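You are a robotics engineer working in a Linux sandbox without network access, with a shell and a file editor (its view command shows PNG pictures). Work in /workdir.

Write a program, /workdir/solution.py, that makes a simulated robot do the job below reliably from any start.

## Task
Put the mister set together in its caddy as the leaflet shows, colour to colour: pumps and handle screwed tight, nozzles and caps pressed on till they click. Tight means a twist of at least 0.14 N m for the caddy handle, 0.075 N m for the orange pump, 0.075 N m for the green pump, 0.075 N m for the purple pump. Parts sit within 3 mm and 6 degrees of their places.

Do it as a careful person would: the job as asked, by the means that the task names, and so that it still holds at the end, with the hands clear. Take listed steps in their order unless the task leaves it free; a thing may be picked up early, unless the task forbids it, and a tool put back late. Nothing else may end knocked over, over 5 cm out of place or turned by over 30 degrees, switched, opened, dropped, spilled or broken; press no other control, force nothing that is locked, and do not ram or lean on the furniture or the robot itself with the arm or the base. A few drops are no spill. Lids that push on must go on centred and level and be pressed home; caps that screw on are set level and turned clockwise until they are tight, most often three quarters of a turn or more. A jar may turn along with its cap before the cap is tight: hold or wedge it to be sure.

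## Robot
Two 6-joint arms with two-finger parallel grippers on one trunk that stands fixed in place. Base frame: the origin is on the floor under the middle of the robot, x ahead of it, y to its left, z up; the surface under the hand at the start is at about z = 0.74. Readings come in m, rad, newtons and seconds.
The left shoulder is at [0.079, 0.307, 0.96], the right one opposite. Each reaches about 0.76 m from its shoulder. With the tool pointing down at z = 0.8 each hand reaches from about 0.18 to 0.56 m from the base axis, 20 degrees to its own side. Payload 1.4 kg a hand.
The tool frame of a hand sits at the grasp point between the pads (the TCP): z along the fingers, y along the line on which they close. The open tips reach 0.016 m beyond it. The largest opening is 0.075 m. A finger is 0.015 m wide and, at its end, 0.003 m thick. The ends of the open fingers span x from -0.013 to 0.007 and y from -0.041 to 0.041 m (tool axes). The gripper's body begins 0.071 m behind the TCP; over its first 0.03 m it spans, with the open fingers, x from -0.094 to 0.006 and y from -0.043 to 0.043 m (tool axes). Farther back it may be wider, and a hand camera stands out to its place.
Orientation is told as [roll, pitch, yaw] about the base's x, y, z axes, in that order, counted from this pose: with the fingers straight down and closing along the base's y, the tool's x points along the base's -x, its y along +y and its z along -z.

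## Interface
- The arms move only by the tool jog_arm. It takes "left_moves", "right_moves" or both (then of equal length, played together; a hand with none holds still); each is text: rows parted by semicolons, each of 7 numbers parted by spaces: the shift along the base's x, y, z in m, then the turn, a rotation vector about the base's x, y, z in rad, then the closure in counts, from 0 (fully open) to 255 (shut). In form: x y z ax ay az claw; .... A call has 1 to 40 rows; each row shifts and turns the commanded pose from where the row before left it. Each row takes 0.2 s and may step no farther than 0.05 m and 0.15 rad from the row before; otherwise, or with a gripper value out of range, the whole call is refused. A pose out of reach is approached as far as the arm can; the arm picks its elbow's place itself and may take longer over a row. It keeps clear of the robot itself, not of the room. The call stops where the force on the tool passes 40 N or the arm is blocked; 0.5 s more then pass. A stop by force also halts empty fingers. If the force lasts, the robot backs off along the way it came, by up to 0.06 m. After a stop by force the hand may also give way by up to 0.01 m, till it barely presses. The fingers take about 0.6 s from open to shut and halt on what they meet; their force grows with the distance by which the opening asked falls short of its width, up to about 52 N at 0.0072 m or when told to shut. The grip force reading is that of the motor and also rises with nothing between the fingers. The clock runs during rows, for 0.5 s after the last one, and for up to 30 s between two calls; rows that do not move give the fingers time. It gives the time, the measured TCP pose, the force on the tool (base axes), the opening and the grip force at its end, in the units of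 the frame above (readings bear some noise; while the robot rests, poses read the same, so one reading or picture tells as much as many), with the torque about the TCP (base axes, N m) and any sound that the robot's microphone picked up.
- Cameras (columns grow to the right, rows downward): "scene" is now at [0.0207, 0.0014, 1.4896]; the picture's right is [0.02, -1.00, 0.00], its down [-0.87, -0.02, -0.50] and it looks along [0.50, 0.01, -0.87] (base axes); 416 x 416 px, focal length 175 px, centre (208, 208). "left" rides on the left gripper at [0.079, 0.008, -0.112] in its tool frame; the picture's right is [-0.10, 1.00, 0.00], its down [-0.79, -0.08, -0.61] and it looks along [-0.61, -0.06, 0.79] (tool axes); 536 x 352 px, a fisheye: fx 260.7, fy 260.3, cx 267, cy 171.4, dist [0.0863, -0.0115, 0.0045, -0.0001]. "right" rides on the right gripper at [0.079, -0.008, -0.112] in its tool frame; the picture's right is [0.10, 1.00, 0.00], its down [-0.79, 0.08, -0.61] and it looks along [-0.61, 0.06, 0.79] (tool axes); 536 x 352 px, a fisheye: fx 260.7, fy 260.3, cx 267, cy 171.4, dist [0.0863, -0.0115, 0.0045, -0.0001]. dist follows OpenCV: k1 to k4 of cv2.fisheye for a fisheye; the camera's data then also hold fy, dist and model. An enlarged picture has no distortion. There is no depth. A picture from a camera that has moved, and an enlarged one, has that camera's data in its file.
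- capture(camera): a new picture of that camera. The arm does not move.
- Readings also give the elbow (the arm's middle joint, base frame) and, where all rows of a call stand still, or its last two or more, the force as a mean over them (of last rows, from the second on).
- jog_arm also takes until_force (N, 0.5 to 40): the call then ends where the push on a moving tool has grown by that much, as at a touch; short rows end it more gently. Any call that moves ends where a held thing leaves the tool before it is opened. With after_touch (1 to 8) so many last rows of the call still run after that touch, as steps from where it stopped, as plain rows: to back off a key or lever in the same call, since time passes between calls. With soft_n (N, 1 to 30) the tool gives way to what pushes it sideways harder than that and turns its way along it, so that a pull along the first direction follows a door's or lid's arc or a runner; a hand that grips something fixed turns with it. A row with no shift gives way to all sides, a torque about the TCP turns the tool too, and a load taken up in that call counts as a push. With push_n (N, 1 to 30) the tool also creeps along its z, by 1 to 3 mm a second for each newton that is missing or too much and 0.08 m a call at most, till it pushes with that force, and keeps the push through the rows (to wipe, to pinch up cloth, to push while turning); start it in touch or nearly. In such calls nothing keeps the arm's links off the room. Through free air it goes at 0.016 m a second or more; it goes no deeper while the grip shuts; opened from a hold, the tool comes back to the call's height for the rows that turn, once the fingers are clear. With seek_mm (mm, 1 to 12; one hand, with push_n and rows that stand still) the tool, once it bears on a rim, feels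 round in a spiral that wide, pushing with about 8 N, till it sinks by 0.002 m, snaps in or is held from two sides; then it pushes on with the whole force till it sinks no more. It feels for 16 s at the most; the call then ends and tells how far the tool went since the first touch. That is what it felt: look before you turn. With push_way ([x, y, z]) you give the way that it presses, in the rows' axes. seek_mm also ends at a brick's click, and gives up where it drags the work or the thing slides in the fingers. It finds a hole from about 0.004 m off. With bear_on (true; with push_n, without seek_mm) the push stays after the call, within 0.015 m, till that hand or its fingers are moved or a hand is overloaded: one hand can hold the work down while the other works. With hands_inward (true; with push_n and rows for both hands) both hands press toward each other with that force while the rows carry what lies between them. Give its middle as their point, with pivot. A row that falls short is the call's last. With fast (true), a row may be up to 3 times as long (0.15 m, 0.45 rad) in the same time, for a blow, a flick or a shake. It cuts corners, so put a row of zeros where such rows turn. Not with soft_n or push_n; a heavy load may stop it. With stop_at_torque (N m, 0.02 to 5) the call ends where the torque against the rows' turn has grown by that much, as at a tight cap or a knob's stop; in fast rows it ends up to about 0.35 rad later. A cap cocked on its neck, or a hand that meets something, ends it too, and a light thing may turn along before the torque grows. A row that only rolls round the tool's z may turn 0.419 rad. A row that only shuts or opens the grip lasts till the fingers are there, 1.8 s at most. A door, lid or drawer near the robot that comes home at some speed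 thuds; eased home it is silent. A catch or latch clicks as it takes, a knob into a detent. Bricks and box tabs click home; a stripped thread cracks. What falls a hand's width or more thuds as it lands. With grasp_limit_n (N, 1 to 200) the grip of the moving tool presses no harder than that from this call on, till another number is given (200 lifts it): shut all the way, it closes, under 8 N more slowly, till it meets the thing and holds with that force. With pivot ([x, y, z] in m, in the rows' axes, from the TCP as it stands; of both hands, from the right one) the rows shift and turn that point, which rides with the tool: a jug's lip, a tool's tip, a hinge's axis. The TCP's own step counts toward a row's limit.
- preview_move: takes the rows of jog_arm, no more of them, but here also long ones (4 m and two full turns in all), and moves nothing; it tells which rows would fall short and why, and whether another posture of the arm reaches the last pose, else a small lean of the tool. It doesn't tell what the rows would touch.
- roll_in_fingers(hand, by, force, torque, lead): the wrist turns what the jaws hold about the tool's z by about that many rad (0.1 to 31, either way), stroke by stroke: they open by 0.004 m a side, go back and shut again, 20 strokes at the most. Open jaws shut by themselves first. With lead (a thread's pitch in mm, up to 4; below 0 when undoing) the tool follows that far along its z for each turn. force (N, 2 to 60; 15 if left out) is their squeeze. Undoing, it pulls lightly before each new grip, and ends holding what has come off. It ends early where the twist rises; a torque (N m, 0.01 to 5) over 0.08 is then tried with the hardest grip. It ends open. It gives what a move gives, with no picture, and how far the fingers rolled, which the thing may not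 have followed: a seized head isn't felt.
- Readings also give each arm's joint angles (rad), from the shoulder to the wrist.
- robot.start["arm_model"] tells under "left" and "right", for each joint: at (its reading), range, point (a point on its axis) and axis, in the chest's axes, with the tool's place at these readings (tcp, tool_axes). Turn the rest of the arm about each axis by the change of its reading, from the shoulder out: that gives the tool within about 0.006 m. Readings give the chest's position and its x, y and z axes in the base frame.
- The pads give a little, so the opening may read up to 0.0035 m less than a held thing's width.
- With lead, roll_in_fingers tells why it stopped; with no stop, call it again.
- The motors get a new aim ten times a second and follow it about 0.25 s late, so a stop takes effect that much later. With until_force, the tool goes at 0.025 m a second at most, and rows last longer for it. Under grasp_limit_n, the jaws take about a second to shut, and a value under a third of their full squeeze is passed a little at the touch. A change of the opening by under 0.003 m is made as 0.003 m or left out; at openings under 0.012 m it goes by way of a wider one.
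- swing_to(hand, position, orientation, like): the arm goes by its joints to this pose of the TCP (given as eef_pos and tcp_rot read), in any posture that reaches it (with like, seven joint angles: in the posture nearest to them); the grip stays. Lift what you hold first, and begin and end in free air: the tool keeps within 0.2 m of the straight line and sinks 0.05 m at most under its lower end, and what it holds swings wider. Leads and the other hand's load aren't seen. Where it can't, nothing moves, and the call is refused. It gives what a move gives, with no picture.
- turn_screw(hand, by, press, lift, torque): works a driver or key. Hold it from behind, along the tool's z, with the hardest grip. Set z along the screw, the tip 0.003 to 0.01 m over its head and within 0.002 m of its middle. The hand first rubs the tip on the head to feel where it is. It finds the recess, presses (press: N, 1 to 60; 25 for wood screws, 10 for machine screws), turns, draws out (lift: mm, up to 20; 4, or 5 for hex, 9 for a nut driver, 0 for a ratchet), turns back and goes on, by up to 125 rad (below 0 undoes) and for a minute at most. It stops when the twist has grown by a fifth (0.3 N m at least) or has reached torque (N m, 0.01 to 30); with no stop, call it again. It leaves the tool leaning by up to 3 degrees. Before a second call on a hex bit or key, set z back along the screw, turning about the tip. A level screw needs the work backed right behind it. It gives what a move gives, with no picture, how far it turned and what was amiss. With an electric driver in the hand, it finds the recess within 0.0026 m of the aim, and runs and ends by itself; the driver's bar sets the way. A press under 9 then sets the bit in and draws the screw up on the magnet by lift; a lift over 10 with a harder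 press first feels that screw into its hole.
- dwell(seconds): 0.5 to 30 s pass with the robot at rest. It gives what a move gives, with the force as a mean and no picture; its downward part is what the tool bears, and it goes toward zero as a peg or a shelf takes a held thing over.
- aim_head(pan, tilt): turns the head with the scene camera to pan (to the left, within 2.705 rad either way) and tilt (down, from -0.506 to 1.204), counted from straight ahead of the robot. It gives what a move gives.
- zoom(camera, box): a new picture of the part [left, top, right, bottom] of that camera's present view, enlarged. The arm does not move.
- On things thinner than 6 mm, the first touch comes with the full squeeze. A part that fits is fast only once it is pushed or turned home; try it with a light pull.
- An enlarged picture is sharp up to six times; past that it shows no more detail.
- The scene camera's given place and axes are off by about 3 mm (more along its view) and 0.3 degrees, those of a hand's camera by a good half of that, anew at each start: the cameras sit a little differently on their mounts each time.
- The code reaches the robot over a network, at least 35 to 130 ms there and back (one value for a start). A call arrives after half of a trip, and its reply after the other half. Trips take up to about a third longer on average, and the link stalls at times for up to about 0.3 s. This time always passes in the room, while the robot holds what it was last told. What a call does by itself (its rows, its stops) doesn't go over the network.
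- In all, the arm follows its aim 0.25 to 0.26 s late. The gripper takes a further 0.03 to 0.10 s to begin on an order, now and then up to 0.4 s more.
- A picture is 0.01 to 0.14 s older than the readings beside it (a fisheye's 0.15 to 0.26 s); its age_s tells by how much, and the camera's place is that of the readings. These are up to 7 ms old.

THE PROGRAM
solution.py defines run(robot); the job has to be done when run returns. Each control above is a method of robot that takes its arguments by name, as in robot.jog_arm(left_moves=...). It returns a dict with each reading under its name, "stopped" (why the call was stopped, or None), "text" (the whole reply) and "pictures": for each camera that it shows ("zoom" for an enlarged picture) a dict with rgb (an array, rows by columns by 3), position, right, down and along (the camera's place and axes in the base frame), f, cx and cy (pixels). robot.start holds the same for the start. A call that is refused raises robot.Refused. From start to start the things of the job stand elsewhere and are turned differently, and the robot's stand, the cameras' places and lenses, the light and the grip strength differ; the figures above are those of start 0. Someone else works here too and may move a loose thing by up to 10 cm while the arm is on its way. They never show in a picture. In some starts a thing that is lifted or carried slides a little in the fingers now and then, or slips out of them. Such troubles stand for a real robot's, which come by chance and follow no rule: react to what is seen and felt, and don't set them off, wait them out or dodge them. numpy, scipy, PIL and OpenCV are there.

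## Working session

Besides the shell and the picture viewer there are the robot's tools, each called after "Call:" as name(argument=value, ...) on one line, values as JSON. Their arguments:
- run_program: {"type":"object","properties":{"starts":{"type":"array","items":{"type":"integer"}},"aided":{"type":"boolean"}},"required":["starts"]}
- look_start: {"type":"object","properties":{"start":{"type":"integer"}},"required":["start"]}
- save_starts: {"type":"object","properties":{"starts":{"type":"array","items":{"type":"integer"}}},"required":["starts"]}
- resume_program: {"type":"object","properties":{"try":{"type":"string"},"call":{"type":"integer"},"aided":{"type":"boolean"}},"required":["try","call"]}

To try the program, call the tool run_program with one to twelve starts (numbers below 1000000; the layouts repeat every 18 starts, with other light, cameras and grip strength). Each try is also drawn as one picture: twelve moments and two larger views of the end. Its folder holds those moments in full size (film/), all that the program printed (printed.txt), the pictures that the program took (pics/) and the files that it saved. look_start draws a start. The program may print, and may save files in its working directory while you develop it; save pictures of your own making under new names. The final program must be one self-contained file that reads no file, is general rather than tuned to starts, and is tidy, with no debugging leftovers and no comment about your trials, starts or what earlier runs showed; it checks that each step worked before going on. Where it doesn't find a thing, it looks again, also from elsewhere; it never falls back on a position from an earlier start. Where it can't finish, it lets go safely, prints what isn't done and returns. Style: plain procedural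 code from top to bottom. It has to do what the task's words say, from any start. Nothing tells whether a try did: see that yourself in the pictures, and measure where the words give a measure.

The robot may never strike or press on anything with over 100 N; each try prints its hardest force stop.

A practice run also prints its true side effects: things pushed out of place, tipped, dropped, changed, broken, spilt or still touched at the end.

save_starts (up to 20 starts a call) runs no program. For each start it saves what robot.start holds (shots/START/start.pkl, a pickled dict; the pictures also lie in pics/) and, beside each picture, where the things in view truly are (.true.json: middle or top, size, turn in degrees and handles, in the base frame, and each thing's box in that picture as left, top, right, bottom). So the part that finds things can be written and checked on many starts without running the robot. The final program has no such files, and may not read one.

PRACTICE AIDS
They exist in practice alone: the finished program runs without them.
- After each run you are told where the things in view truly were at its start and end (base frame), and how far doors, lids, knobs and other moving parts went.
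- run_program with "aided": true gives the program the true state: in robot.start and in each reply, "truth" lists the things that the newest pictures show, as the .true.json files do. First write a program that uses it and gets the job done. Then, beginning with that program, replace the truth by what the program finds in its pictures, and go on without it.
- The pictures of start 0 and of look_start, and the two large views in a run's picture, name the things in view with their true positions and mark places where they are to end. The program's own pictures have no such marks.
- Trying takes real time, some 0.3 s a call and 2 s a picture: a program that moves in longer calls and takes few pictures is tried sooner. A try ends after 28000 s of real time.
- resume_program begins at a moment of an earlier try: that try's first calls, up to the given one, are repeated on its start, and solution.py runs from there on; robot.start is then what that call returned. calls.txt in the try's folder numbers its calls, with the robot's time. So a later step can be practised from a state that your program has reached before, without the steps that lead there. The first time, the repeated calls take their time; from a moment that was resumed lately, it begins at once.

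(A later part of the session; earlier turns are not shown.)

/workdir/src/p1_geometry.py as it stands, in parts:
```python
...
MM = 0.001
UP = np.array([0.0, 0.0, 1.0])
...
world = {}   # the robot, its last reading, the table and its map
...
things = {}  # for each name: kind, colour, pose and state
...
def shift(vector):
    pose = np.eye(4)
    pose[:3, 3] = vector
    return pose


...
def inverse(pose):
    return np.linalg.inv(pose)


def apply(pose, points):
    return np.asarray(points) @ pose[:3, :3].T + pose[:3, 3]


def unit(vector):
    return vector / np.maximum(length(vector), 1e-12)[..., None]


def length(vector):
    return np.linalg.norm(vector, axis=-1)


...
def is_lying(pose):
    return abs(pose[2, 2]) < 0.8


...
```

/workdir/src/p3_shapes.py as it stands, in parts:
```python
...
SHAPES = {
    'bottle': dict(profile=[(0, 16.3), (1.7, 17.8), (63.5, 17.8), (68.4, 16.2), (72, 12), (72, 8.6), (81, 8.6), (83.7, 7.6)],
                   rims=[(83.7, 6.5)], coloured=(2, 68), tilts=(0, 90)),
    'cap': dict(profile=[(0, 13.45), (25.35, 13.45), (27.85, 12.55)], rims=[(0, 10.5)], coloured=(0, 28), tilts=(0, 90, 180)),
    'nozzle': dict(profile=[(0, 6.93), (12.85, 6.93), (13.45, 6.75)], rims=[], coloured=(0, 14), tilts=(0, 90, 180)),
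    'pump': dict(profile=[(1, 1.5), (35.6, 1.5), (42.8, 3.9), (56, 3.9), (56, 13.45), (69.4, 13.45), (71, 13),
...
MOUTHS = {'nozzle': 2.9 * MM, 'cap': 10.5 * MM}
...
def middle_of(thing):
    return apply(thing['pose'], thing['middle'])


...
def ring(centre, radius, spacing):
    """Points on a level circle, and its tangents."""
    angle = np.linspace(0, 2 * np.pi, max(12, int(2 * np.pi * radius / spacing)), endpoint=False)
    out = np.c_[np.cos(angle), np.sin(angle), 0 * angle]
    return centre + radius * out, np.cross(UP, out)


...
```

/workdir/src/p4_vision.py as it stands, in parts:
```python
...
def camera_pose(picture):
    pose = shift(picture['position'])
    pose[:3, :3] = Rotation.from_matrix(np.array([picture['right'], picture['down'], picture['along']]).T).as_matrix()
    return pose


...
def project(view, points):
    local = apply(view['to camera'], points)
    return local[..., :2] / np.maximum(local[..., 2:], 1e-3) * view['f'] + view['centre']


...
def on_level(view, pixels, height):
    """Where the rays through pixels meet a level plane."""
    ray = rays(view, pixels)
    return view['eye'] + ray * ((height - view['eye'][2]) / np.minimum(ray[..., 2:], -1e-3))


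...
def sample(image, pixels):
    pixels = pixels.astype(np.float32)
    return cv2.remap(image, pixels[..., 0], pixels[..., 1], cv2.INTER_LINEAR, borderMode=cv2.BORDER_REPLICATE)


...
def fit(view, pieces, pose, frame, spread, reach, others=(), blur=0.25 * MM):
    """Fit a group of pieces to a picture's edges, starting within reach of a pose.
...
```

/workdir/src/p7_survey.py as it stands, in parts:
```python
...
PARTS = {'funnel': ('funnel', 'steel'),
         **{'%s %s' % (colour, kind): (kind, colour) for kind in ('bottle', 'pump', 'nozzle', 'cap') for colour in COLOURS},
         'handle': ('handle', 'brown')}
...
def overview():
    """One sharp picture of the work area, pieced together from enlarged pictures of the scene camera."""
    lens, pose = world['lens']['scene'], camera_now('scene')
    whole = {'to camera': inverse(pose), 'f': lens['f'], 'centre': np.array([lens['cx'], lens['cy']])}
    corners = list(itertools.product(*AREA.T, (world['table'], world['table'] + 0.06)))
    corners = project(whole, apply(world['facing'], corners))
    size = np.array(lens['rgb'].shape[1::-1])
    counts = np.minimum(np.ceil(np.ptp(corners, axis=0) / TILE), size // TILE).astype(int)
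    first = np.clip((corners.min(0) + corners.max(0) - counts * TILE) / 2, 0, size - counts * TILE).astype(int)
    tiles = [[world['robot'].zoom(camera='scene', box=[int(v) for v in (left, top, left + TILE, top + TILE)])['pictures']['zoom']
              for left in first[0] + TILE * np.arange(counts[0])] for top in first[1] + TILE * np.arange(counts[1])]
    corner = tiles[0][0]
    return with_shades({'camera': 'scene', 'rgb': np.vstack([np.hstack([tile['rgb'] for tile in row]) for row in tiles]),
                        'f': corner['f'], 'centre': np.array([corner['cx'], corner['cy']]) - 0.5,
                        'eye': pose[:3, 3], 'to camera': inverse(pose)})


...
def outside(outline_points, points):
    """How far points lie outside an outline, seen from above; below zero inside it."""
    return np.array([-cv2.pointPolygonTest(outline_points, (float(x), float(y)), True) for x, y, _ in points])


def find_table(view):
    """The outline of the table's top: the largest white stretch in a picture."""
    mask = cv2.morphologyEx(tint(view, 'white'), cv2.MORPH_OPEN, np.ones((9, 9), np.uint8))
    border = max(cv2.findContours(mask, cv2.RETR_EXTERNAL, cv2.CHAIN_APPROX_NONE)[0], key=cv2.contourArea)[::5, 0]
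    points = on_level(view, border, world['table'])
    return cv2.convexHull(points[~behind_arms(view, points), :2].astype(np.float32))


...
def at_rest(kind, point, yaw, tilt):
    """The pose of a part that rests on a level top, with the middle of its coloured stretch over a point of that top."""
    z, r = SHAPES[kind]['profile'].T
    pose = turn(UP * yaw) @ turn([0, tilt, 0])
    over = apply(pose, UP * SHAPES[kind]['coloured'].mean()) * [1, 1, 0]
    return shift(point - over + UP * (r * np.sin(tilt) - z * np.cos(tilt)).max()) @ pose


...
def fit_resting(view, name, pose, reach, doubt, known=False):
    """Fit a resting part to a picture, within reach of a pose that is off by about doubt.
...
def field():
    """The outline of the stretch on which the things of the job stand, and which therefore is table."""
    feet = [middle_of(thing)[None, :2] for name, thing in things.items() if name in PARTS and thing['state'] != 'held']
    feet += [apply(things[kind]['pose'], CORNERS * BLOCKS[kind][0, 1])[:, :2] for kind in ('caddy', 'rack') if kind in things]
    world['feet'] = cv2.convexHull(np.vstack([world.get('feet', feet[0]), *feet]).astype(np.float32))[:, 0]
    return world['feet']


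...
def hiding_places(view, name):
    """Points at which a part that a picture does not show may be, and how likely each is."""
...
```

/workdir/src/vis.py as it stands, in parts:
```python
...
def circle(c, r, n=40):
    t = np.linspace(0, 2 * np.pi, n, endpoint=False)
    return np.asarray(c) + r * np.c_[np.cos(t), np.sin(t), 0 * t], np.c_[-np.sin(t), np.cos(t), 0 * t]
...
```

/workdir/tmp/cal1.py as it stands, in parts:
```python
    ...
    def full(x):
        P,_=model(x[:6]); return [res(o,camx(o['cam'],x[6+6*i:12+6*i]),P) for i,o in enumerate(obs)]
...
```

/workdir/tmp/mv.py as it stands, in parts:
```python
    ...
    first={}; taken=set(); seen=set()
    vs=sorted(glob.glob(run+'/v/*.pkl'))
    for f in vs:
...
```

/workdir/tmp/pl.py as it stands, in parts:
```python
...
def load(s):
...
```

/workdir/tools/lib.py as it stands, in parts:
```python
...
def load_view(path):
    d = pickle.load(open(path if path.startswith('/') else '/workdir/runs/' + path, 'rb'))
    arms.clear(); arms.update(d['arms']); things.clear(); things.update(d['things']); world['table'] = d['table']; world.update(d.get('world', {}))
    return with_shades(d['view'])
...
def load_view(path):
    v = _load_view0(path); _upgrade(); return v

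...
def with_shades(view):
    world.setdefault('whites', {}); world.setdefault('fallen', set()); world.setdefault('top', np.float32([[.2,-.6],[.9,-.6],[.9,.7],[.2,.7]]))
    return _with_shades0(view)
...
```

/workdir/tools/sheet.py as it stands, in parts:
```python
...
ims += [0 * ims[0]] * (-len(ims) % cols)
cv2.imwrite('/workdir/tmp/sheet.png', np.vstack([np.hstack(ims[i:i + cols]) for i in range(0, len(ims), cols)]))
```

```bash
cd /workdir && grep -n "block\|found\|try v" runs/063_start218/dev.txt | head -50 | cut -c1-120 | awk 'NR>20'; cat > tmp/hide.py <<'EOF'
import sys; sys.path.insert(0, '/workdir/tools')
import lib
from lib import *
v = load_view(sys.argv[1]); name = sys.argv[2]
cp = pickle.load(open('/workdir/runs/' + sys.argv[1].split('/')[0] + '/cp_ready.pkl', 'rb'))
things.clear(); things.update({n: t for n, t in cp['things'].items() if n != name and not n.startswith('clutter')})
world['top'] = find_table(v)
P, W = hiding_places(v, name)
im = v['rgb'][..., ::-1].copy()
top = np.c_[world['top'][:, 0], np.full(len(world['top']), world['table'])]
cv2.polylines(im, [project(v, top).astype(np.int32)], True, (255, 0, 0), 3)
fld = np.c_[field(), np.full(len(field()), world['table'])]
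cv2.polylines(im, [project(v, fld).astype(np.int32)], True, (0, 255, 0), 3)
for u, w in zip(project(v, P), W): cv2.circle(im, (int(u[0]), int(u[1])), int(2 + 5 * np.sqrt(w)), (0, 0, 255), 2)
for z in (0, .133): cv2.circle(im, tuple(int(a) for a in project(v, np.array([.091, .492, .74 + z]))), 14, (0, 255, 255), 3)
cv2.imwrite('/workdir/tmp/hide.png', cv2.resize(im, None, fx=.5, fy=.5, interpolation=cv2.INTER_AREA))
print(len(P), W.sum(), im.shape)
EOF
python3 tmp/hide.py 063_start218/v/020.pkl handle || ls -la runs/063_start218/v/0[12]*.pkl
```

```text
21:[17 8s]    try v1 green cap 1.00
22:[17 8s]   found green cap 1.00 [376.09 437.4  739.95] [0. 0. 1.]
23:[17 8s]    try v1 purple cap 1.00
24:[17 8s]   found purple cap 1.00 [428.15 391.55 739.93] [-0. -0.  1.]
25:[17 8s]    try v1 orange nozzle 1.00
26:[17 8s]   found orange nozzle 1.00 [498.47 -57.01 739.98] [ 0. -0.  1.]
27:[17 8s]    try v1 green nozzle 1.00
28:[17 8s]   found green nozzle 1.00 [299.76 296.28 740.01] [ 0. -0.  1.]
29:[17 8s]    try v1 purple nozzle 1.00
30:[17 8s]   found purple nozzle 1.00 [658.67 246.37 739.95] [ 0. -0.  1.]
31:[17 8s]    try v1 handle 0.36
51:[100 161s]   block caddy 0.98
53:[100 161s]   block rack 0.96
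55:[100 161s]   block leaflet 0.90
69:[100 161s]    try v20 handle 0.36
70:[108 177s]    try v22 handle 0.78
71:[108 177s]   found handle 0.78 [454.55 263.87 742.44] [-0.  0.  1.]
105:[152 234s]   block caddy 0.99
107:[152 234s]   block rack 0.95
109:[152 234s]   block leaflet 0.91
258:[268 437s]   block caddy 0.97
260:[268 437s]   block rack 0.95
262:[268 437s]   block leaflet 0.90
305:[316 499s]   block caddy 0.97
307:[316 499s]   block rack 0.95
309:[316 499s]   block leaflet 0.91
321:[320 512s]    try v55 purple pump 0.92
322:[320 512s]   found purple pump 0.92 [663.49  18.07 754.36] [-0.82 -0.57  0.02]
379:[375 598s]   block caddy 0.97
381:[375 598s]   block rack 0.95
707 153.50920306306608 (1248, 2080, 3)
```

View /workdir/tmp/hide.png

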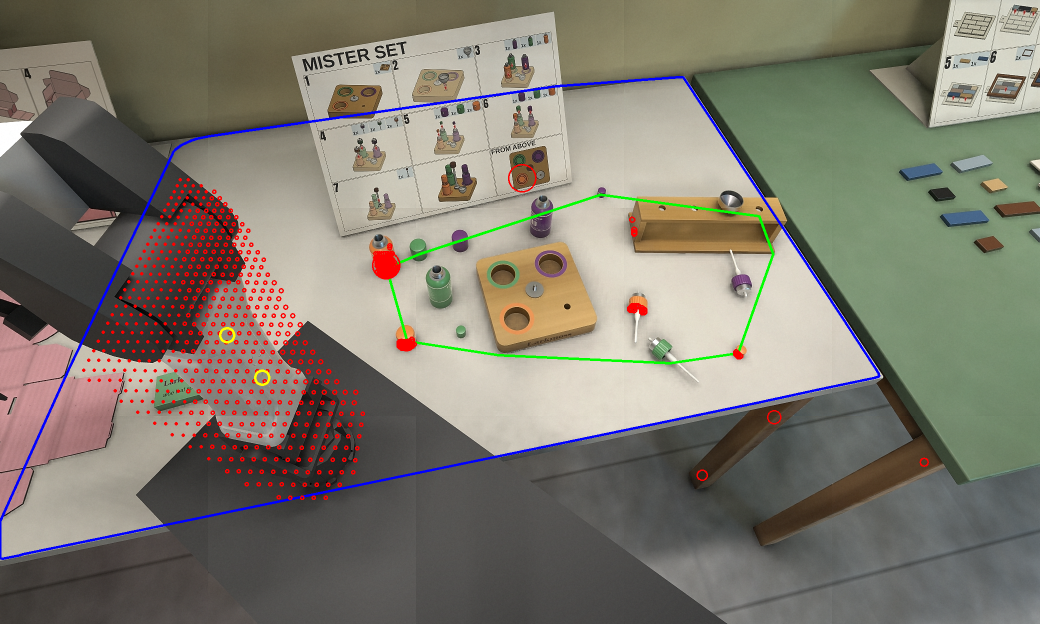

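```bash
cd /workdir && nproc && cat > tmp/tops.py <<'EOF'
import sys, os, glob; sys.path.insert(0, '/workdir/tools')
os.environ['OMP_NUM_THREADS'] = '1'
import lib
from lib import *
from multiprocessing import Pool
def one(d):
    try:
        cp = pickle.load(open(d + '/cp_ready.pkl', 'rb'))
        out = []
        for f in sorted(glob.glob(d + '/v/*.pkl'))[:60]:
            if os.path.getsize(f) > 5e6:
                world.clear(); v = load_view(f)
                top = find_table(v)
                pts = {n: t['pose'][:3, 3] for n, t in cp['things'].items() if n in PARTS}
                o = outside(top, np.array(list(pts.values())))
                out.append('%s %s %.0f' % (os.path.basename(f)[:3], list(pts)[np.argmax(o)], o.max() * 1000) if o.max() > -0.02 else '')
        return os.path.basename(d), int(d.split('start')[1]) % 18, out
    except Exception as e:
        return d, repr(e), []
ds = [d for r in ('050', '051', '052', '053', '057', '058', '060', '063') for d in sorted(glob.glob('/workdir/runs/%s_*' % r)) if os.path.exists(d + '/cp_ready.pkl')]
with Pool(4) as p: R = p.map(one, ds)
print(len(R), sum(len(r[2]) for r in R))
for r in R:
    if any(r[2]) or r[1] == 2 or not r[2]: print(r)
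EOF
time python3 tmp/tops.py
```

```text
2
74 116
('050_start144', 0, [])
('050_start146', 2, [])
('050_start148', 4, [])
('050_start149', 5, ['001 green pump 14', '020 green pump 17', '026 green pump 16', '033 green pump 16', '044 green pump 17'])
('050_start152', 8, [])
('050_start153', 9, [])
('050_start155', 11, [])
('051_start156', 12, [])
('051_start157', 13, [])
('051_start159', 15, [])
('051_start161', 17, [])
('051_start162', 0, [])
('051_start163', 1, [])
('051_start164', 2, ['', '', '', '', '', '', '', '', ''])
('051_start165', 3, [])
('051_start167', 5, [])
('052_start168', 6, [])
('052_start170', 8, [])
('052_start171', 9, [])
('052_start174', 12, [])
('052_start175', 13, [])
('052_start176', 14, [])
('052_start177', 15, [])
('052_start178', 16, [])
('052_start179', 17, [])
('053_start176', 14, [])
('053_start177', 15, [])
('053_start180', 0, [])
('053_start181', 1, [])
('053_start182', 2, [])
('053_start185', 5, [])
('053_start186', 6, [])
('053_start187', 7, [])
('053_start189', 9, [])
('057_start191', 11, [])
('057_start192', 12, [])
('057_start194', 14, [])
('057_start195', 15, [])
('057_start196', 16, [])
('057_start197', 17, [])
('057_start198', 0, [])
('057_start199', 1, [])
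('057_start200', 2, [])
('057_start201', 3, [])
('058_start202', 4, [])
('058_start203', 5, [])
('058_start204', 6, [])
('058_start205', 7, [])
('058_start207', 9, [])
('058_start210', 12, [])
('058_start211', 13, [])
('058_start212', 14, [])
('058_start213', 15, [])
('063_start218', 2, ['', '', '', '', ''])
('063_start237', 3, [])
real	0m11.506s
user	0m19.028s
sys	0m3.020s
```

```bash
cd /workdir && grep -c "mouth view" runs/*/dev.txt | grep -v ":0" | tr '\n' ' '; sed -n 110,195p src/p4*.py; cat runs/064_start238/pics/974_zoom.json; cat exp/drop.py
```

```text
runs/049_start126/dev.txt:28 runs/049_start129/dev.txt:23 runs/049_start132/dev.txt:8 runs/049_start135/dev.txt:31 runs/049_start138/dev.txt:25 runs/057_start192/dev.txt:1 runs/058_start207/dev.txt:1 
def sample(image, pixels):
    pixels = pixels.astype(np.float32)
    return cv2.remap(image, pixels[..., 0], pixels[..., 1], cv2.INTER_LINEAR, borderMode=cv2.BORDER_REPLICATE)


def find_edges(view, pixels, normals, reach):
    """For each pixel, how far along its normal the clearest edge lies, and whether there is one."""
    offsets = np.arange(-reach - 1.5, reach + 1.6, 0.5)
    colours = sample(view['smooth'], pixels[:, None] + offsets[:, None] * normals[:, None])
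    steps = (colours[:, 4:] - colours[:, :-4]) / (colours.mean(1, keepdims=True) + 12)
    grey = steps.mean(2, keepdims=True)
    change = np.hypot(2.5 * length(steps - grey), grey[..., 0])
    before, middle, after, offsets = change[:, :-2], change[:, 1:-1], change[:, 2:], offsets[3:-3]
    peaks = middle * (middle >= before) * (middle >= after)
    pick = np.arange(len(pixels)), np.argmax(peaks * np.exp(-0.5 * (offsets / reach) ** 2), 1)
    bend = np.minimum(before[pick] - 2 * middle[pick] + after[pick], -1e-9)
    return offsets[pick[1]] + 0.25 * np.clip((before[pick] - after[pick]) / bend, -1, 1), peaks[pick] > 0.05


def best_slide(view, pixels, normals, reach):
    """The shift in the picture, within reach, that lays lines on the most edges."""
    step = max(1, round(reach / 12))
    if step not in view['blurred']:
        view['blurred'][step] = cv2.GaussianBlur(view['shades'], (0, 0), step)
    shades = view['blurred'][step]
    slides = np.array([s for s in itertools.product(np.arange(-reach, reach + step, step), repeat=2) if np.hypot(*s) <= reach])
    thin = max(1, len(pixels) // 80)
    spots, across = pixels[::thin] + slides[:, None], normals[::thin] * 1.5 * step
    change = length(sample(shades, spots + across) - sample(shades, spots - across))
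    score = np.tanh(change / 0.3).mean(1) * (1 - 0.15 * (length(slides) / reach) ** 2)
    return slides[np.argmax(score)]


def fit(view, pieces, pose, frame, spread, reach, others=(), blur=0.25 * MM):
    """Fit a group of pieces to a picture's edges, starting within reach of a pose.

    The group may shift along and turn about the axes of frame, by about spread. It may also seem larger or smaller
    than it is, by about blur. Gives the pose, the share of its lines that lie on edges, and the covariance of the six
    changes.
    """
    spread = np.asarray(spread, float)
    to_frame = inverse(frame) @ pose
    points, tangents = visible_lines(view, pieces, pose, others)
    if len(points) < 15:
        return pose, 0.0, np.diag(spread ** 2)
    scale = view['f'] / length(pose[:3, 3] - view['eye'])
    slide = best_slide(view, *pixels_and_normals(view, pose, points, tangents), max(3.0, reach * scale))
    change = np.zeros(7)
    for search in (None, 12, 9, 7, 5, 4, 3, 2.5, 2.5):
        now = frame @ nudge(change[:6] * spread) @ to_frame
        if search in (12, 7, 3):
            points, tangents = visible_lines(view, pieces, now, others)
            if len(points) < 15:
                return pose, 0.0, np.diag(spread ** 2)
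        pixels, normals = pixels_and_normals(view, now, points, tangents)
        swell = ((pixels - pixels.mean(0)) * normals).sum(1)
        swell *= blur * scale * (pieces[0][0] in SHAPES) / (np.sqrt(np.mean(swell ** 2)) + 1)
        pixels = pixels + change[6] * swell[:, None] * normals
        found, good = (normals @ slide, np.ones(len(points), bool)) if search is None else find_edges(view, pixels, normals, search)
        edges = pixels + found[:, None] * normals
        for _ in range(3):
            trials = [frame @ nudge((change[:6] + 1e-3 * e) * spread) @ to_frame for e in np.vstack([np.zeros(6), np.eye(6)])]
            gaps = np.array([((project(view, apply(trial, points)) - edges) * normals).sum(1) + change[6] * swell for trial in trials])
            slope = np.c_[(gaps[1:] - gaps[0]).T / 1e-3, swell * (abs(change[6]) < 2.5)]
            weight = good / (1 + (gaps[0] / (0.35 * (search or 100))) ** 2) * min(1.0, 60 / len(points))
            information = slope.T @ (slope * weight[:, None]) + np.eye(7)
            change = change - np.linalg.solve(information, slope.T @ (weight * gaps[0]) + change * ([1] * 6 + [abs(change[6]) < 2.5]))
            change[6] = np.clip(change[6], -2.5, 2.5)
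    on_edge = good & (np.abs(gaps[0]) < 1.5)
    washed_out = (length(points[:, :2]) < PALE.get(pieces[0][0], 0)) & (sample(view['smooth'], pixels[None])[0].mean(1) > 240)
    share = float(on_edge.sum() / np.where(washed_out & ~on_edge, 0.15, 1).sum())
    return frame @ nudge(change[:6] * spread) @ to_frame, share, inverse(information)[:6, :6] * np.outer(spread, spread)


def fit_widely(view, pieces, pose, frame, spread, reach, others=(), starts=14):
    """Fit from starts that are scattered about a pose, till one fit is plainly right."""
    best = fit(view, pieces, pose, frame, spread, reach, others)
    for six in np.random.default_rng(0).uniform(-1.2, 1.2, (starts - 1, 6)) * spread:
        if best[1] > 0.87:
            break
        other = fit(view, pieces, frame @ nudge(six) @ inverse(frame) @ pose, frame, spread, reach, others)
        best = other if other[1] > best[1] + 0.06 else best
    return best


{"position": [0.4269, 0.1405, 0.9016], "right": [0.4729, 0.881, 0.0135], "down": [0.3352, -0.1941, 0.922], "along": [0.8149, -0.4314, -0.387], "f": 1693.3, "cx": 299.4, "cy": 880.0, "age_s": 0.225}_follow0, _travel0 = follow, travel
_DROPS = dict(kinds=['funnel', 'bottle', 'pump'], until='nozzle', done=[])
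def travel(hand, goal, margin=0.025, pace=1.0, anyway=False):
    global follow
    name = arms[hand]['load']
    if name and things[name]['kind'] in _DROPS['kinds'] and name not in _DROPS['done'] and not things[name].get('aside'):
        _DROPS['done'].append(name)
        def dropping(hand, path, pace):
            corners = np.vstack([arms[hand]['q'], path])
            fine = np.vstack([np.linspace(a, b, 20, endpoint=False) for a, b in zip(corners, corners[1:])])
            s = np.r_[0, np.cumsum(length(np.diff(tool_at(hand, fine)[:, :3, 3], axis=0)))]
            k = max(2, int(np.searchsorted(s, s[-1] * np.random.default_rng(_DEV['calls']).uniform(.15, .6))))
            _follow0(hand, fine[1:k], pace)
            say('DROPPING', name, things[name]['pose'][:3, 3] * 1000, things[name]['pose'][:3, 2])
            arms[hand]['claw'] = int(255 * (1 - (arms[hand]['width'] + 0.006) / FULL_OPENING))
            _follow0(hand, fine[k:k + 2], pace); rest(hand, 3)
            arms[hand]['lost'] = True
            raise Trouble('test drop')
        follow = dropping
    try:
        return _travel0(hand, goal, margin, pace, anyway)
    finally:
        follow = _follow0
_put_in1, _COUNT = put_in, {}
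def put_in(name):
    if PARTS[name][0] == _DROPS['until']: raise RuntimeError('enough')
    _COUNT[name] = _COUNT.get(name, 0) + 1
    if _COUNT[name] > 5 and PARTS[name][0] in ('funnel', 'nozzle', 'cap') and not holder():
        say('GIVING UP', name); print('GIVING UP', name)
        if name in things: things['lost ' + name] = things[name]
        things[name] = new_thing(PARTS[name][0], place_of(name), PARTS[name][1]); count_as_set(name)
    _put_in1(name)
_screw0 = screw
def screw(name):
    if _DROPS['until'] != 'nozzle': return _screw0(name)
    things[name]['state'] = 'set'
def experiment(robot):
    _DEV['max troubles'] = 30
    try: _final_run(robot)
    except RuntimeError as e: say('ENDED', e); print(e)
    robot.aim_head(pan=0.0, tilt=-0.5)
```

```bash
cd /workdir && sed -i 's/if os.path.getsize(f) > 5e6:/if os.path.getsize(f) > 2e6:/; s/pts = {n: t\[.pose.\]\[:3, 3\]/pts = {n: coloured_axis(t["kind"], t["pose"])[0]/; s/\[:60\]/[:120]/' tmp/tops.py && time python3 tmp/tops.py; cat > tmp/mouth.py <<'EOF'
import sys, os, glob, re; sys.path.insert(0, '/workdir/tools')
import lib
from lib import *
rows = []
for d in sorted(glob.glob('/workdir/runs/0*/dev.txt')):
    L = open(d).read().split('\n')
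    for i, l in enumerate(L):
        if re.search(r'  mouth -?\d', l):
            m = re.search(r'fit v(\d+) \w (\w+)', L[i - 2])
            if m: rows.append((os.path.dirname(d), int(m[1]), m[2], float(l.split()[-1]), L[i - 1].split('facing')[1][:6]))
print(len(rows)); pickle.dump(rows, open('/workdir/tmp/mouth_rows.pkl', 'wb'))
ims = []
for d, n, kind, c, facing in rows:
    im = cv2.resize(cv2.imread('%s/v/%03d.jpg' % (d, n)), (140, 140), interpolation=cv2.INTER_AREA)
    cv2.putText(im, '%d %.2f%s' % (len(ims), c, facing), (2, 12), 0, .42, (0, 0, 255), 1); ims.append(im)
ims += [0 * ims[0]] * (-len(ims) % 10)
cv2.imwrite('/workdir/tmp/sheet.png', np.vstack([np.hstack(ims[i:i + 10]) for i in range(0, len(ims), 10)]))
EOF
python3 tmp/mouth.py
```

```text
74 581
('050_start146', 2, ['', '', '', '', ''])
('051_start164', 2, ['', '', '', '', '', '', '', '', '', '', '', '', '', '', ''])
('053_start182', 2, ['', '', '', '', ''])
('057_start200', 2, ['', '', '', '', ''])
('063_start218', 2, ['', '', '', '', '', '', '', ''])
real	0m38.470s
user	1m10.220s
sys	0m4.592s
Traceback (most recent call last):
  File "/workdir/tmp/mouth.py", line 10, in <module>
    if m: rows.append((os.path.dirname(d), int(m[1]), m[2], float(l.split()[-1]), L[i - 1].split('facing')[1][:6]))
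                                                            ~~~~~^^^^^^^^^^^^^^^
ValueError: could not convert string to float: '0.36]'
```

View /workdir/tmp/sheet.png

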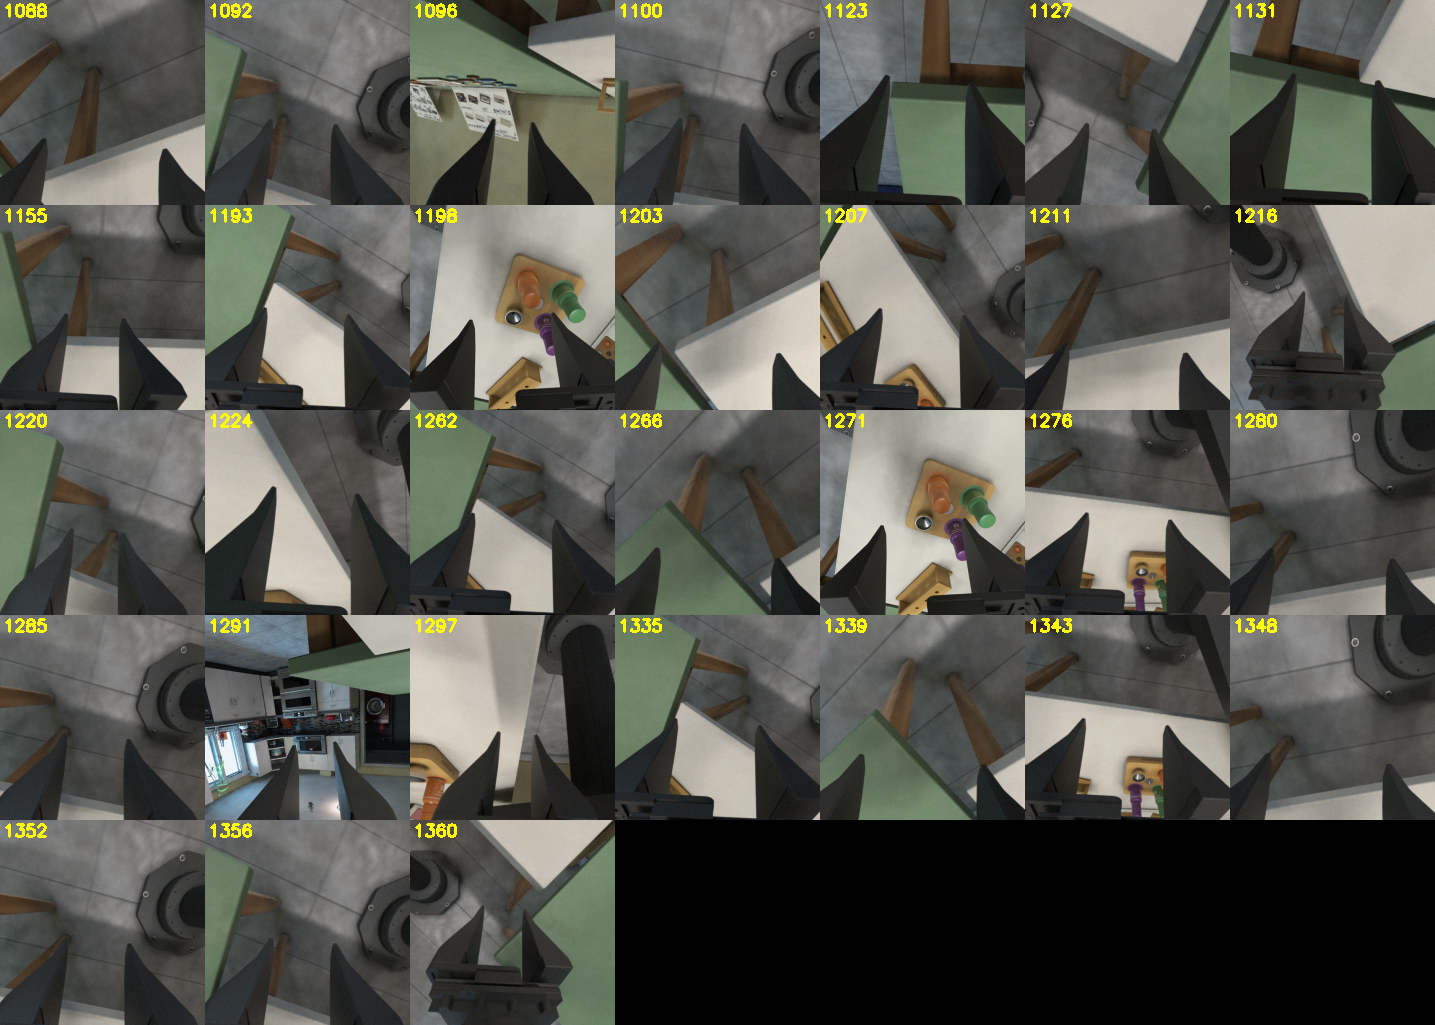

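```bash
cd /workdir && cat > tmp/mouth.py <<'EOF'
import sys, os, glob, re; sys.path.insert(0, '/workdir/tools')
os.environ['OMP_NUM_THREADS'] = '1'
import lib
from lib import *
rows = []
for d in sorted(glob.glob('/workdir/runs/0*/dev.txt')):
    L = open(d).read().split('\n')
    for i, l in enumerate(L):
        if re.search(r'  mouth (-?\d|\[)', l):
            m = re.search(r'fit v(\d+) \w (\w+)', L[i - 2])
            if m: rows.append((os.path.dirname(d), int(m[1]), m[2]))
print(len(rows))
def refit(view, name):
    thing = things[name]; kind, height = thing['kind'], SHAPES[thing['kind']]['height']
    turns = [(0, 0)] + [(yaw, np.pi / 2) for yaw in np.linspace(0, np.pi, 12, endpoint=False)]
    foot = middle_of(thing) - UP * (SHAPES[kind]['radius'] if is_lying(thing['pose']) else height / 2)
    fits = [fit_resting(view, name, at_rest(kind, foot, yaw, tilt), 8 * MM, 5 * MM) for yaw, tilt in turns]
    return max(fits, key=lambda f: f[0] + .15 * abs(f[1][:3, 2] @ thing['pose'][:3, 2]))
out = []
for d, n, kind in rows:
    v = load_view('%s/v/%03d.pkl' % (d, n))
    mid = np.array(v['rgb'].shape[1::-1]) / 2
    name = min((k for k, t in things.items() if t['kind'] == kind and t['state'] == 'loose'), key=lambda k: length(project(v, middle_of(things[k])) - mid))
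    score, pose = refit(v, name)
    out.append(dict(rgb=v['rgb'], f=v['f'], centre=v['centre'], eye=v['eye'], tc=v['to camera'], camera=v['camera'], kind=kind, pose=pose, score=score, src=(d, n)))
# the dark picture of the failed try, with the camera as read
for k in (974, 978, 994):
    j = json.load(open('/workdir/runs/064_start238/pics/%d_zoom.json' % k)); P = camera_pose(j)
    v = with_shades(dict(camera='scene', rgb=cv2.imread('/workdir/runs/064_start238/pics/%d_zoom.png' % k)[..., ::-1].copy(), f=j['f'], centre=np.array([j['cx'], j['cy']]) - .5, eye=P[:3, 3], **{'to camera': inverse(P)}))
    best = (0, None)
    for dz in np.arange(-.02, .021, .005):
        mid = on_level(v, np.array([280, 275.]), .7535 + dz)
        for yaw in np.linspace(0, np.pi, 12, endpoint=False):
            p = at_rest('cap', mid - UP * .0135, yaw, np.pi / 2)
            r = fit(v, [('cap', np.eye(4))], p, shift(mid), [.005, .005, .003, .04, .04, .15], .008)
            if r[1] > best[0]: best = (r[1], r[0])
    out.append(dict(rgb=v['rgb'], f=v['f'], centre=v['centre'], eye=v['eye'], tc=v['to camera'], camera='scene', kind='cap', pose=best[1], score=best[0], src=k))
pickle.dump(out, open('/workdir/tmp/mouths.pkl', 'wb'))
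EOF
time python3 tmp/mouth.py; cat > tmp/mouth2.py <<'EOF'
import sys; sys.path.insert(0, '/workdir/tools')
import lib
from lib import *
out = pickle.load(open('/workdir/tmp/mouths.pkl', 'rb')); ims = []
for i, o in enumerate(out):
    v = with_shades(dict(o, **{'to camera': o['tc']})); pose, kind = o['pose'], o['kind']
    facing = unit(v['eye'] - pose[:3, 3]) @ pose[:3, 2]; end = SHAPES[kind]['height'] * (facing > 0)
    rings = [project(v, apply(pose, ring(UP * end, MOUTHS[kind] + off, 1)[0])) for off in (-1.1 * MM, 1.1 * MM)]
    inner, outer = (sample(v['shades'], r[None])[0, :, 3] for r in rings)
    im = np.clip(o['rgb'][..., ::-1] * 1.5, 0, 255).astype(np.uint8)
    for r in rings:
        for u in r: cv2.circle(im, (int(u[0]), int(u[1])), 3, (0, 255, 255), -1)
    c = project(v, apply(pose, UP * SHAPES[kind]['height'] / 2)); h = int(1.9 * SHAPES[kind]['radius'] * v['f'] / length(v['eye'] - pose[:3, 3]))
    im = cv2.resize(cv2.getRectSubPix(im, (2 * h, 2 * h), tuple(float(a) for a in c)), (130, 130), interpolation=cv2.INTER_AREA)
    cv2.putText(im, '%d %.2f' % (i, np.median(outer - inner)), (2, 12), 0, .45, (0, 0, 255), 1); ims.append(im)
ims += [0 * ims[0]] * (-len(ims) % 11)
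cv2.imwrite('/workdir/tmp/sheet.png', np.vstack([np.hstack(ims[i:i + 11]) for i in range(0, len(ims), 11)]))
EOF
python3 tmp/mouth2.py
```

```text
84
real	0m51.508s
user	0m50.827s
sys	0m0.160s
```

View /workdir/tmp/sheet.png

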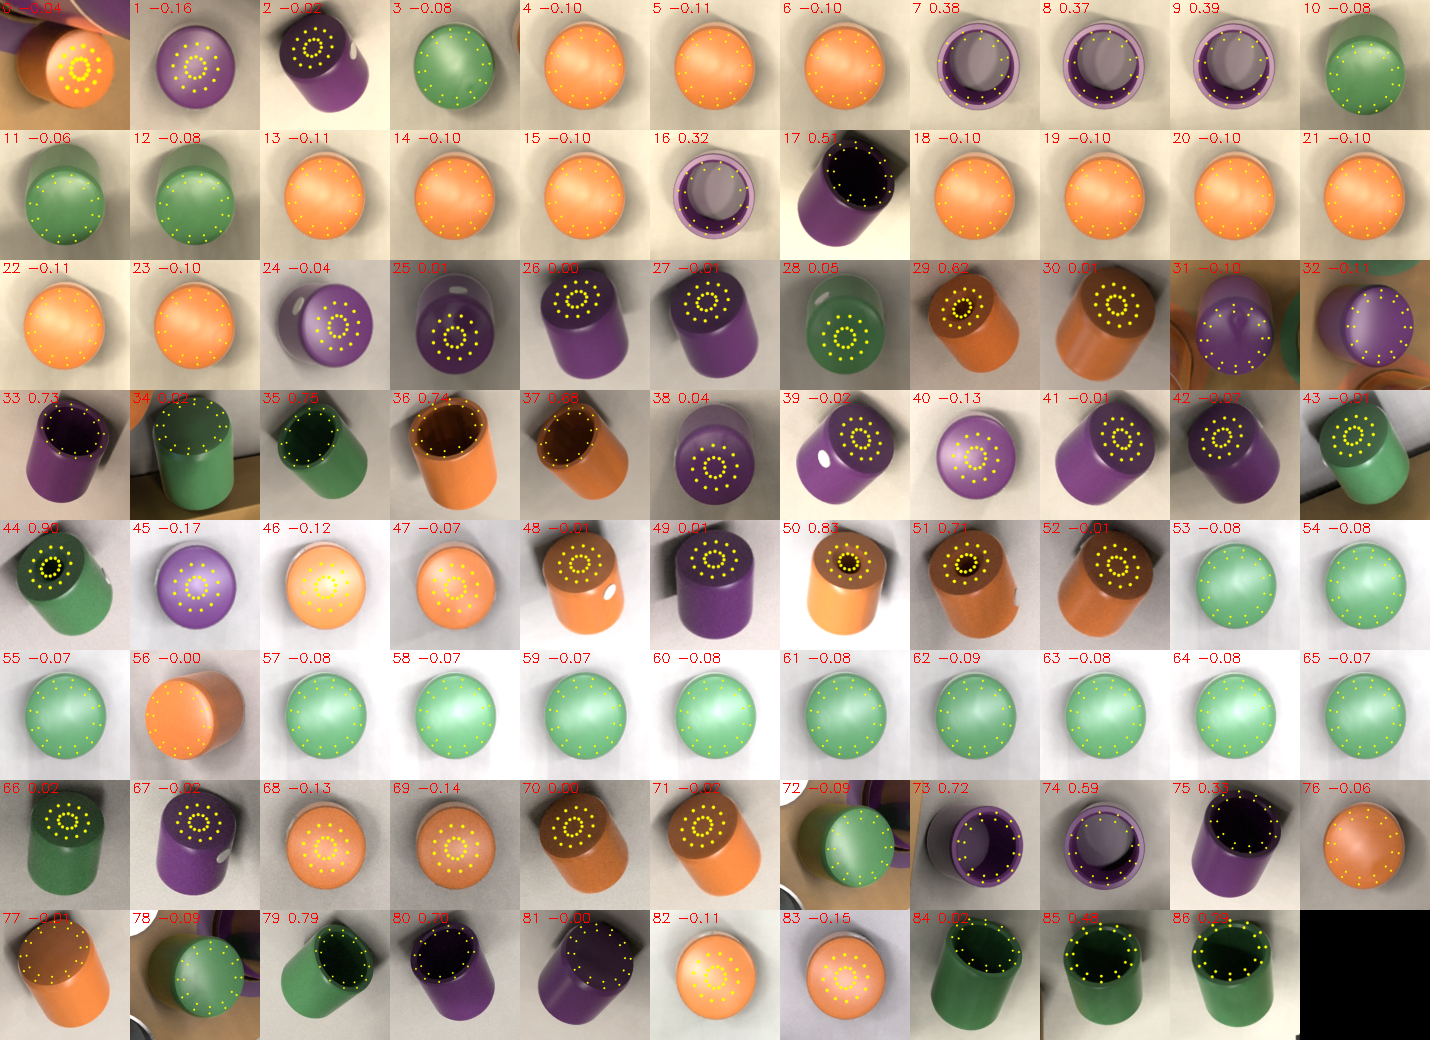

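```bash
cd /workdir && cat > tmp/mouth3.py <<'EOF'
import sys; sys.path.insert(0, '/workdir/tools')
import lib
from lib import *
out = pickle.load(open('/workdir/tmp/mouths.pkl', 'rb'))
OPEN = {7, 8, 9, 16, 17, 29, 33, 35, 36, 37, 44, 50, 51, 73, 74, 75, 79, 80, 84, 85, 86}
V = [with_shades(dict(o, **{'to camera': o['tc']})) for o in out]
rng = np.random.default_rng(0)
def prof(v, o, radii, noise):
    pose, kind = shift(noise) @ o['pose'], o['kind']
    facing = unit(v['eye'] - pose[:3, 3]) @ pose[:3, 2]; end = SHAPES[kind]['height'] * (facing > 0)
    return np.array([sample(v['shades'], project(v, apply(pose, ring(UP * end, r, 1)[0]))[None])[0, :, 3] for r in radii])
stats = {
 'old': lambda v, o, m, n: np.median(prof(v, o, [m + 1.1 * MM], n)[0] - prof(v, o, [m - 1.1 * MM], n)[0]),
 'max-min': lambda v, o, m, n: np.median(prof(v, o, m + np.array([.6, 1.2, 1.8]) * MM, n).max(0) - prof(v, o, m * np.array([.4, .6, .8]), n).min(0)),
 'max-min2': lambda v, o, m, n: np.median(prof(v, o, m + np.array([.5, 1, 1.5, 2]) * MM, n).max(0) - prof(v, o, m * np.array([0, .3, .6, .9]), n).min(0)),
 'one-min': lambda v, o, m, n: np.median(prof(v, o, [m + 1.5 * MM], n)[0] - prof(v, o, m * np.array([0.3, .6, .9]), n).min(0)),
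 'med-med': lambda v, o, m, n: np.median(prof(v, o, m + np.array([.6, 1.2, 1.8]) * MM, n).max(0)) - np.median(prof(v, o, m * np.array([0, .3, .6, .9]), n).min(0)),
}
for sig in (0, .5, .9):
  for k, f in stats.items():
    line = '%.1f %-9s' % (sig, k)
    for kind in ('cap', 'nozzle'):
        idx = [i for i, o in enumerate(out) if o['kind'] == kind]
        S = np.array([[f(V[i], out[i], MOUTHS[kind], rng.normal(size=3) * sig * MM * [1, 1, .5]) for _ in range(8 if sig else 1)] for i in idx])
        op = np.array([i in OPEN for i in idx])
        line += ' | %s open %s closed %s' % (kind, np.percentile(S[op], [0, 5, 50]), np.percentile(S[~op], [50, 95, 100]))
    print(line, '84: %.2f' % f(V[84], out[84], MOUTHS['cap'], np.zeros(3)))
EOF
python3 tmp/mouth3.py
```

```text
0.0 old       | cap open [0.02 0.24 0.51] closed [-0.08 -0.    0.02] | nozzle open [0.62 0.64 0.77] closed [-0.02  0.03  0.05] 84: 0.02
0.0 max-min   | cap open [0.51 0.53 0.96] closed [-0.1   0.05  0.15] | nozzle open [0.72 0.75 0.97] closed [0.   0.06 0.07] 84: 0.75
0.0 max-min2  | cap open [0.76 0.77 0.99] closed [-0.06  0.17  0.33] | nozzle open [0.74 0.79 1.07] closed [0.01 0.08 0.1 ] 84: 0.97
0.0 one-min   | cap open [0.54 0.67 0.94] closed [-0.09  0.01  0.07] | nozzle open [0.72 0.75 0.93] closed [-0.01  0.05  0.07] 84: 0.70
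0.0 med-med   | cap open [0.69 0.69 0.98] closed [-0.06  0.05  0.19] | nozzle open [0.76 0.79 1.04] closed [0.   0.08 0.09] 84: 0.82
0.5 old       | cap open [0.04 0.15 0.51] closed [-0.08  0.    0.04] | nozzle open [0.08 0.4  0.69] closed [-0.02  0.04  0.06] 84: 0.02
0.5 max-min   | cap open [0.34 0.47 0.94] closed [-0.08  0.13  0.23] | nozzle open [0.44 0.57 0.92] closed [0.   0.07 0.1 ] 84: 0.75
0.5 max-min2  | cap open [0.54 0.76 1.02] closed [-0.04  0.19  0.3 ] | nozzle open [0.65 0.7  0.97] closed [0.01 0.09 0.13] 84: 0.97
0.5 one-min   | cap open [0.33 0.55 0.89] closed [-0.09  0.06  0.17] | nozzle open [0.65 0.68 0.95] closed [-0.01  0.06  0.1 ] 84: 0.70
0.5 med-med   | cap open [0.65 0.69 0.97] closed [-0.05  0.15  0.23] | nozzle open [0.64 0.67 0.95] closed [0.01 0.07 0.11] 84: 0.82
0.9 old       | cap open [-0.    0.16  0.5 ] closed [-0.08  0.01  0.06] | nozzle open [-0.01  0.01  0.55] closed [-0.02  0.03  0.06] 84: 0.02
0.9 max-min   | cap open [0.38 0.46 0.93] closed [-0.07  0.14  0.22] | nozzle open [0.15 0.43 0.85] closed [0.01 0.08 0.15] 84: 0.75
0.9 max-min2  | cap open [0.45 0.6  1.01] closed [-0.03  0.23  0.4 ] | nozzle open [0.65 0.66 0.97] closed [0.01 0.09 0.16] 84: 0.97
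0.9 one-min   | cap open [0.24 0.38 0.84] closed [-0.08  0.08  0.2 ] | nozzle open [0.05 0.15 0.8 ] closed [-0.01  0.06  0.11] 84: 0.70
0.9 med-med   | cap open [0.54 0.68 0.99] closed [-0.02  0.16  0.32] | nozzle open [0.22 0.36 0.91] closed [0.01 0.08 0.4 ] 84: 0.82
```

```bash
cd /workdir && sed -n 1,58p src/p6*.py; grep -n "def is_lying" -A3 src/*.py; grep -n "searched\|'way up'\|aside'\|aside=" src/p*.py; grep -n "def start_up" -A32 src/p*.py
```

```text
# ---------------------------------------------------------------- keeping clear of things

# The robot's plate, its arms' bases and its camera pole, as rounded boxes: low corner, high corner, rounding.
ROBOT_BODY = [((-0.2, -0.43, 0.79), (0.16, 0.43, 0.851), 0.01), ((0, 0, 0), (0, 0, 1.5), 0.04),
              ((0.06, 0.3, 0.8), (0.074, 0.3, 0.96), 0.056), ((0.06, -0.3, 0.8), (0.074, -0.3, 0.96), 0.056)]


def hand_balls(width):
    """The gripper and its camera as balls (x, y, z, radius) in the tool's frame."""
    balls = []
    for height in np.array([-14.5, -10, -5, 1, 8, 16, 25, 35, 46, 57]) * MM:
        back, front, thick = (np.interp(height, FINGER[:, 0], FINGER[:, i]) for i in (1, 2, 3))
        for x in np.linspace(back + thick / 2, front - thick / 2, int((front - back) / max(thick, 5 * MM)) + 2):
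            balls += [(x, side * (width + thick) / 2, -height, thick / 2) for side in (-1, 1)]
    balls += [(x, y, -0.079, 0.015) for x in np.linspace(-0.082, -0.006, 5) for y in np.linspace(-0.032, 0.032, 4)]
    balls += [(-0.045, 0, -height, 0.032) for height in (0.11, 0.135, 0.16, 0.185)]
    balls += [(x, 0.1 * x * side, -0.124, 0.007) for x in np.linspace(0, 0.065, 6) for side in (-1, 1)]
    balls += [(0.085, side * 0.008, -0.122, 0.017) for side in (-1, 1)]
    balls = np.array(balls)
    balls[:, 3] += 0.03 * (FINGER_TIP - balls[:, 2])
    return balls


def load_balls(kind, hold):
    """A held part as small balls in the tool's frame."""
    profile = SHAPES[kind]['profile']
    marks = np.vstack([np.linspace(a, b, int(length(b - a) / 0.008) + 2) for a, b in zip(profile, profile[1:])])
    points = np.vstack([ring(UP * z, r, 1.0)[0][::1 if r > 0.005 else 3] for z, r in marks])
    return np.c_[apply(hold, points), np.zeros(len(points))]


def at_tools(tools, points):
    """Points in the tool's frame, at each of a stack of tool poses."""
    return points @ tools[:, :3, :3].transpose(0, 2, 1) + tools[:, None, :3, 3]


def gaps_to_robot(centres, radii):
    """The gaps from balls to the robot's own body, where they are narrow."""
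    gaps, radii = np.full(centres.shape[:-1], np.inf), np.broadcast_to(radii, centres.shape[:-1])
    for low, high, radius in ROBOT_BODY:
        near = centres[..., 0] - radii < high[0] + radius + 0.02
        beyond = np.maximum(np.maximum(low - centres[near], centres[near] - high), 0)
        gaps[near] = np.minimum(gaps[near], length(beyond) - radius - radii[near])
    return gaps


def can_bear_down(hand, q, balls, force):
    """For each set of motor angles, whether the robot will take the command that presses with a force.

    That command lies well beyond the tool, and the robot keeps it, too, clear of its own body.
    """
    commands = chain(arms[hand], q + bearing(hand, q, np.zeros(3), force))[0]
    return gaps_to_robot(at_tools(commands, balls[:, :3]), balls[:, 3]).min(1) > 0


def clearance(hand, q, balls, skip=(), floor=0.0, reach_out=0.06):
    """For each set of motor angles, the least gap from the arm and the balls to the things and to a floor at the table.

src/p1_geometry.py:108:def is_lying(pose):
src/p1_geometry.py-109-    return abs(pose[2, 2]) < 0.8
src/p1_geometry.py-110-
src/p1_geometry.py-111-
src/p5_calibration.py:20:                  'fallen': set(), 'searched': {name: [] for name in PARTS},
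src/p7_survey.py:158:    world['searched'][name].clear()
src/p7_survey.py:394:    for spot in world['searched'][name]:
src/p7_survey.py:401:        world['searched'][name].append(np.average(points[near], 0, weights[near]))
src/p7_survey.py:460:            thing.update({'way up': thing['pose'][:3, 2], 'seen closely': True})
src/p7_survey.py:461:            say('   way up', thing['way up'])
src/p8_handling.py:129:    if things[name].get('aside') or askew or too_steep or sight_angle(hand, hold) < 17:
src/p8_handling.py:206:    holding = direct = np.array([0.0 if things[name].get('aside') else best_spin(hand, name, hold)[0] for hand, hold in holds])
src/p8_handling.py:349:            and thing.get('way up', np.zeros(3)) @ thing['pose'][:3, 2] < 0.9):
src/p8_handling.py:447:    things[name].update({'out of sight': False, 'seen closely': True, 'aside': False})
src/p8_handling.py:456:    things[name].update(aside=True, moved=True)
src/p9_assembly.py:490:        things[name]['aside'] = False
src/p9_assembly.py:525:            things[name]['aside'] = True
src/p5_calibration.py:15:def start_up(robot):
src/p5_calibration.py-16-    start = robot.start
src/p5_calibration.py-17-    for store in (world, arms, things):
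src/p5_calibration.py-18-        store.clear()
src/p5_calibration.py-19-    world.update({'robot': robot, 'lens': dict(start['pictures']), 'scene fix': np.eye(4), 'table': 0.74, 'whites': {},
src/p5_calibration.py-20-                  'fallen': set(), 'searched': {name: [] for name in PARTS},
src/p5_calibration.py-21-                  'facing': turn(UP * heading(start['pictures']['scene']['along']))})
src/p5_calibration.py-22-    for hand in HANDS:
src/p5_calibration.py-23-        arms[hand] = build_arm(start, hand)
src/p5_calibration.py-24-        arms[hand].update(errors=USUAL_ERRORS.copy(), slack=np.zeros(6), band=FRICTION_BAND.copy(), bias=np.zeros(6),
src/p5_calibration.py-25-                          claw=0, load=None, goal=np.eye(4), barred=[],
src/p5_calibration.py-26-                          mount=inverse(read_pose(start, hand)) @ camera_pose(start['pictures'][hand]))
src/p5_calibration.py-27-    take_reading(start)
src/p5_calibration.py-28-    for arm in arms.values():
src/p5_calibration.py-29-        arm['aim'], arm['command'] = arm['q'].copy(), chain(arm, arm['q'])[0]
src/p5_calibration.py-30-
src/p5_calibration.py-31-
src/p5_calibration.py-32-def standing_at(place, height):
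src/p5_calibration.py-33-    return shift([place[0], place[1], height]) @ turn(UP * place[2])
src/p5_calibration.py-34-
src/p5_calibration.py-35-
src/p5_calibration.py-36-def set_caddy(pose):
src/p5_calibration.py-37-    """Put the caddy, and all that has been set into it, at a pose."""
src/p5_calibration.py-38-    motion = pose @ inverse(things['caddy']['pose'])
src/p5_calibration.py-39-    for name, thing in things.items():
src/p5_calibration.py-40-        if name == 'caddy' or thing['state'] in ('started', 'set'):
src/p5_calibration.py-41-            thing['pose'] = motion @ thing['pose']
src/p5_calibration.py-42-
src/p5_calibration.py-43-
src/p5_calibration.py-44-def note_sighting(hand, view, pose, covariance):
src/p5_calibration.py-45-    """Keep the caddy's pose as a hand's camera saw it; the covariance is about the middle of its top."""
src/p5_calibration.py-46-    arm = arms[hand]
src/p5_calibration.py-47-    world['sightings'].append(dict(hand=hand, q=arm['q'], slack=arm['slack'], seen=view['to camera'] @ pose @ shift(UP * CADDY_TOP),
```

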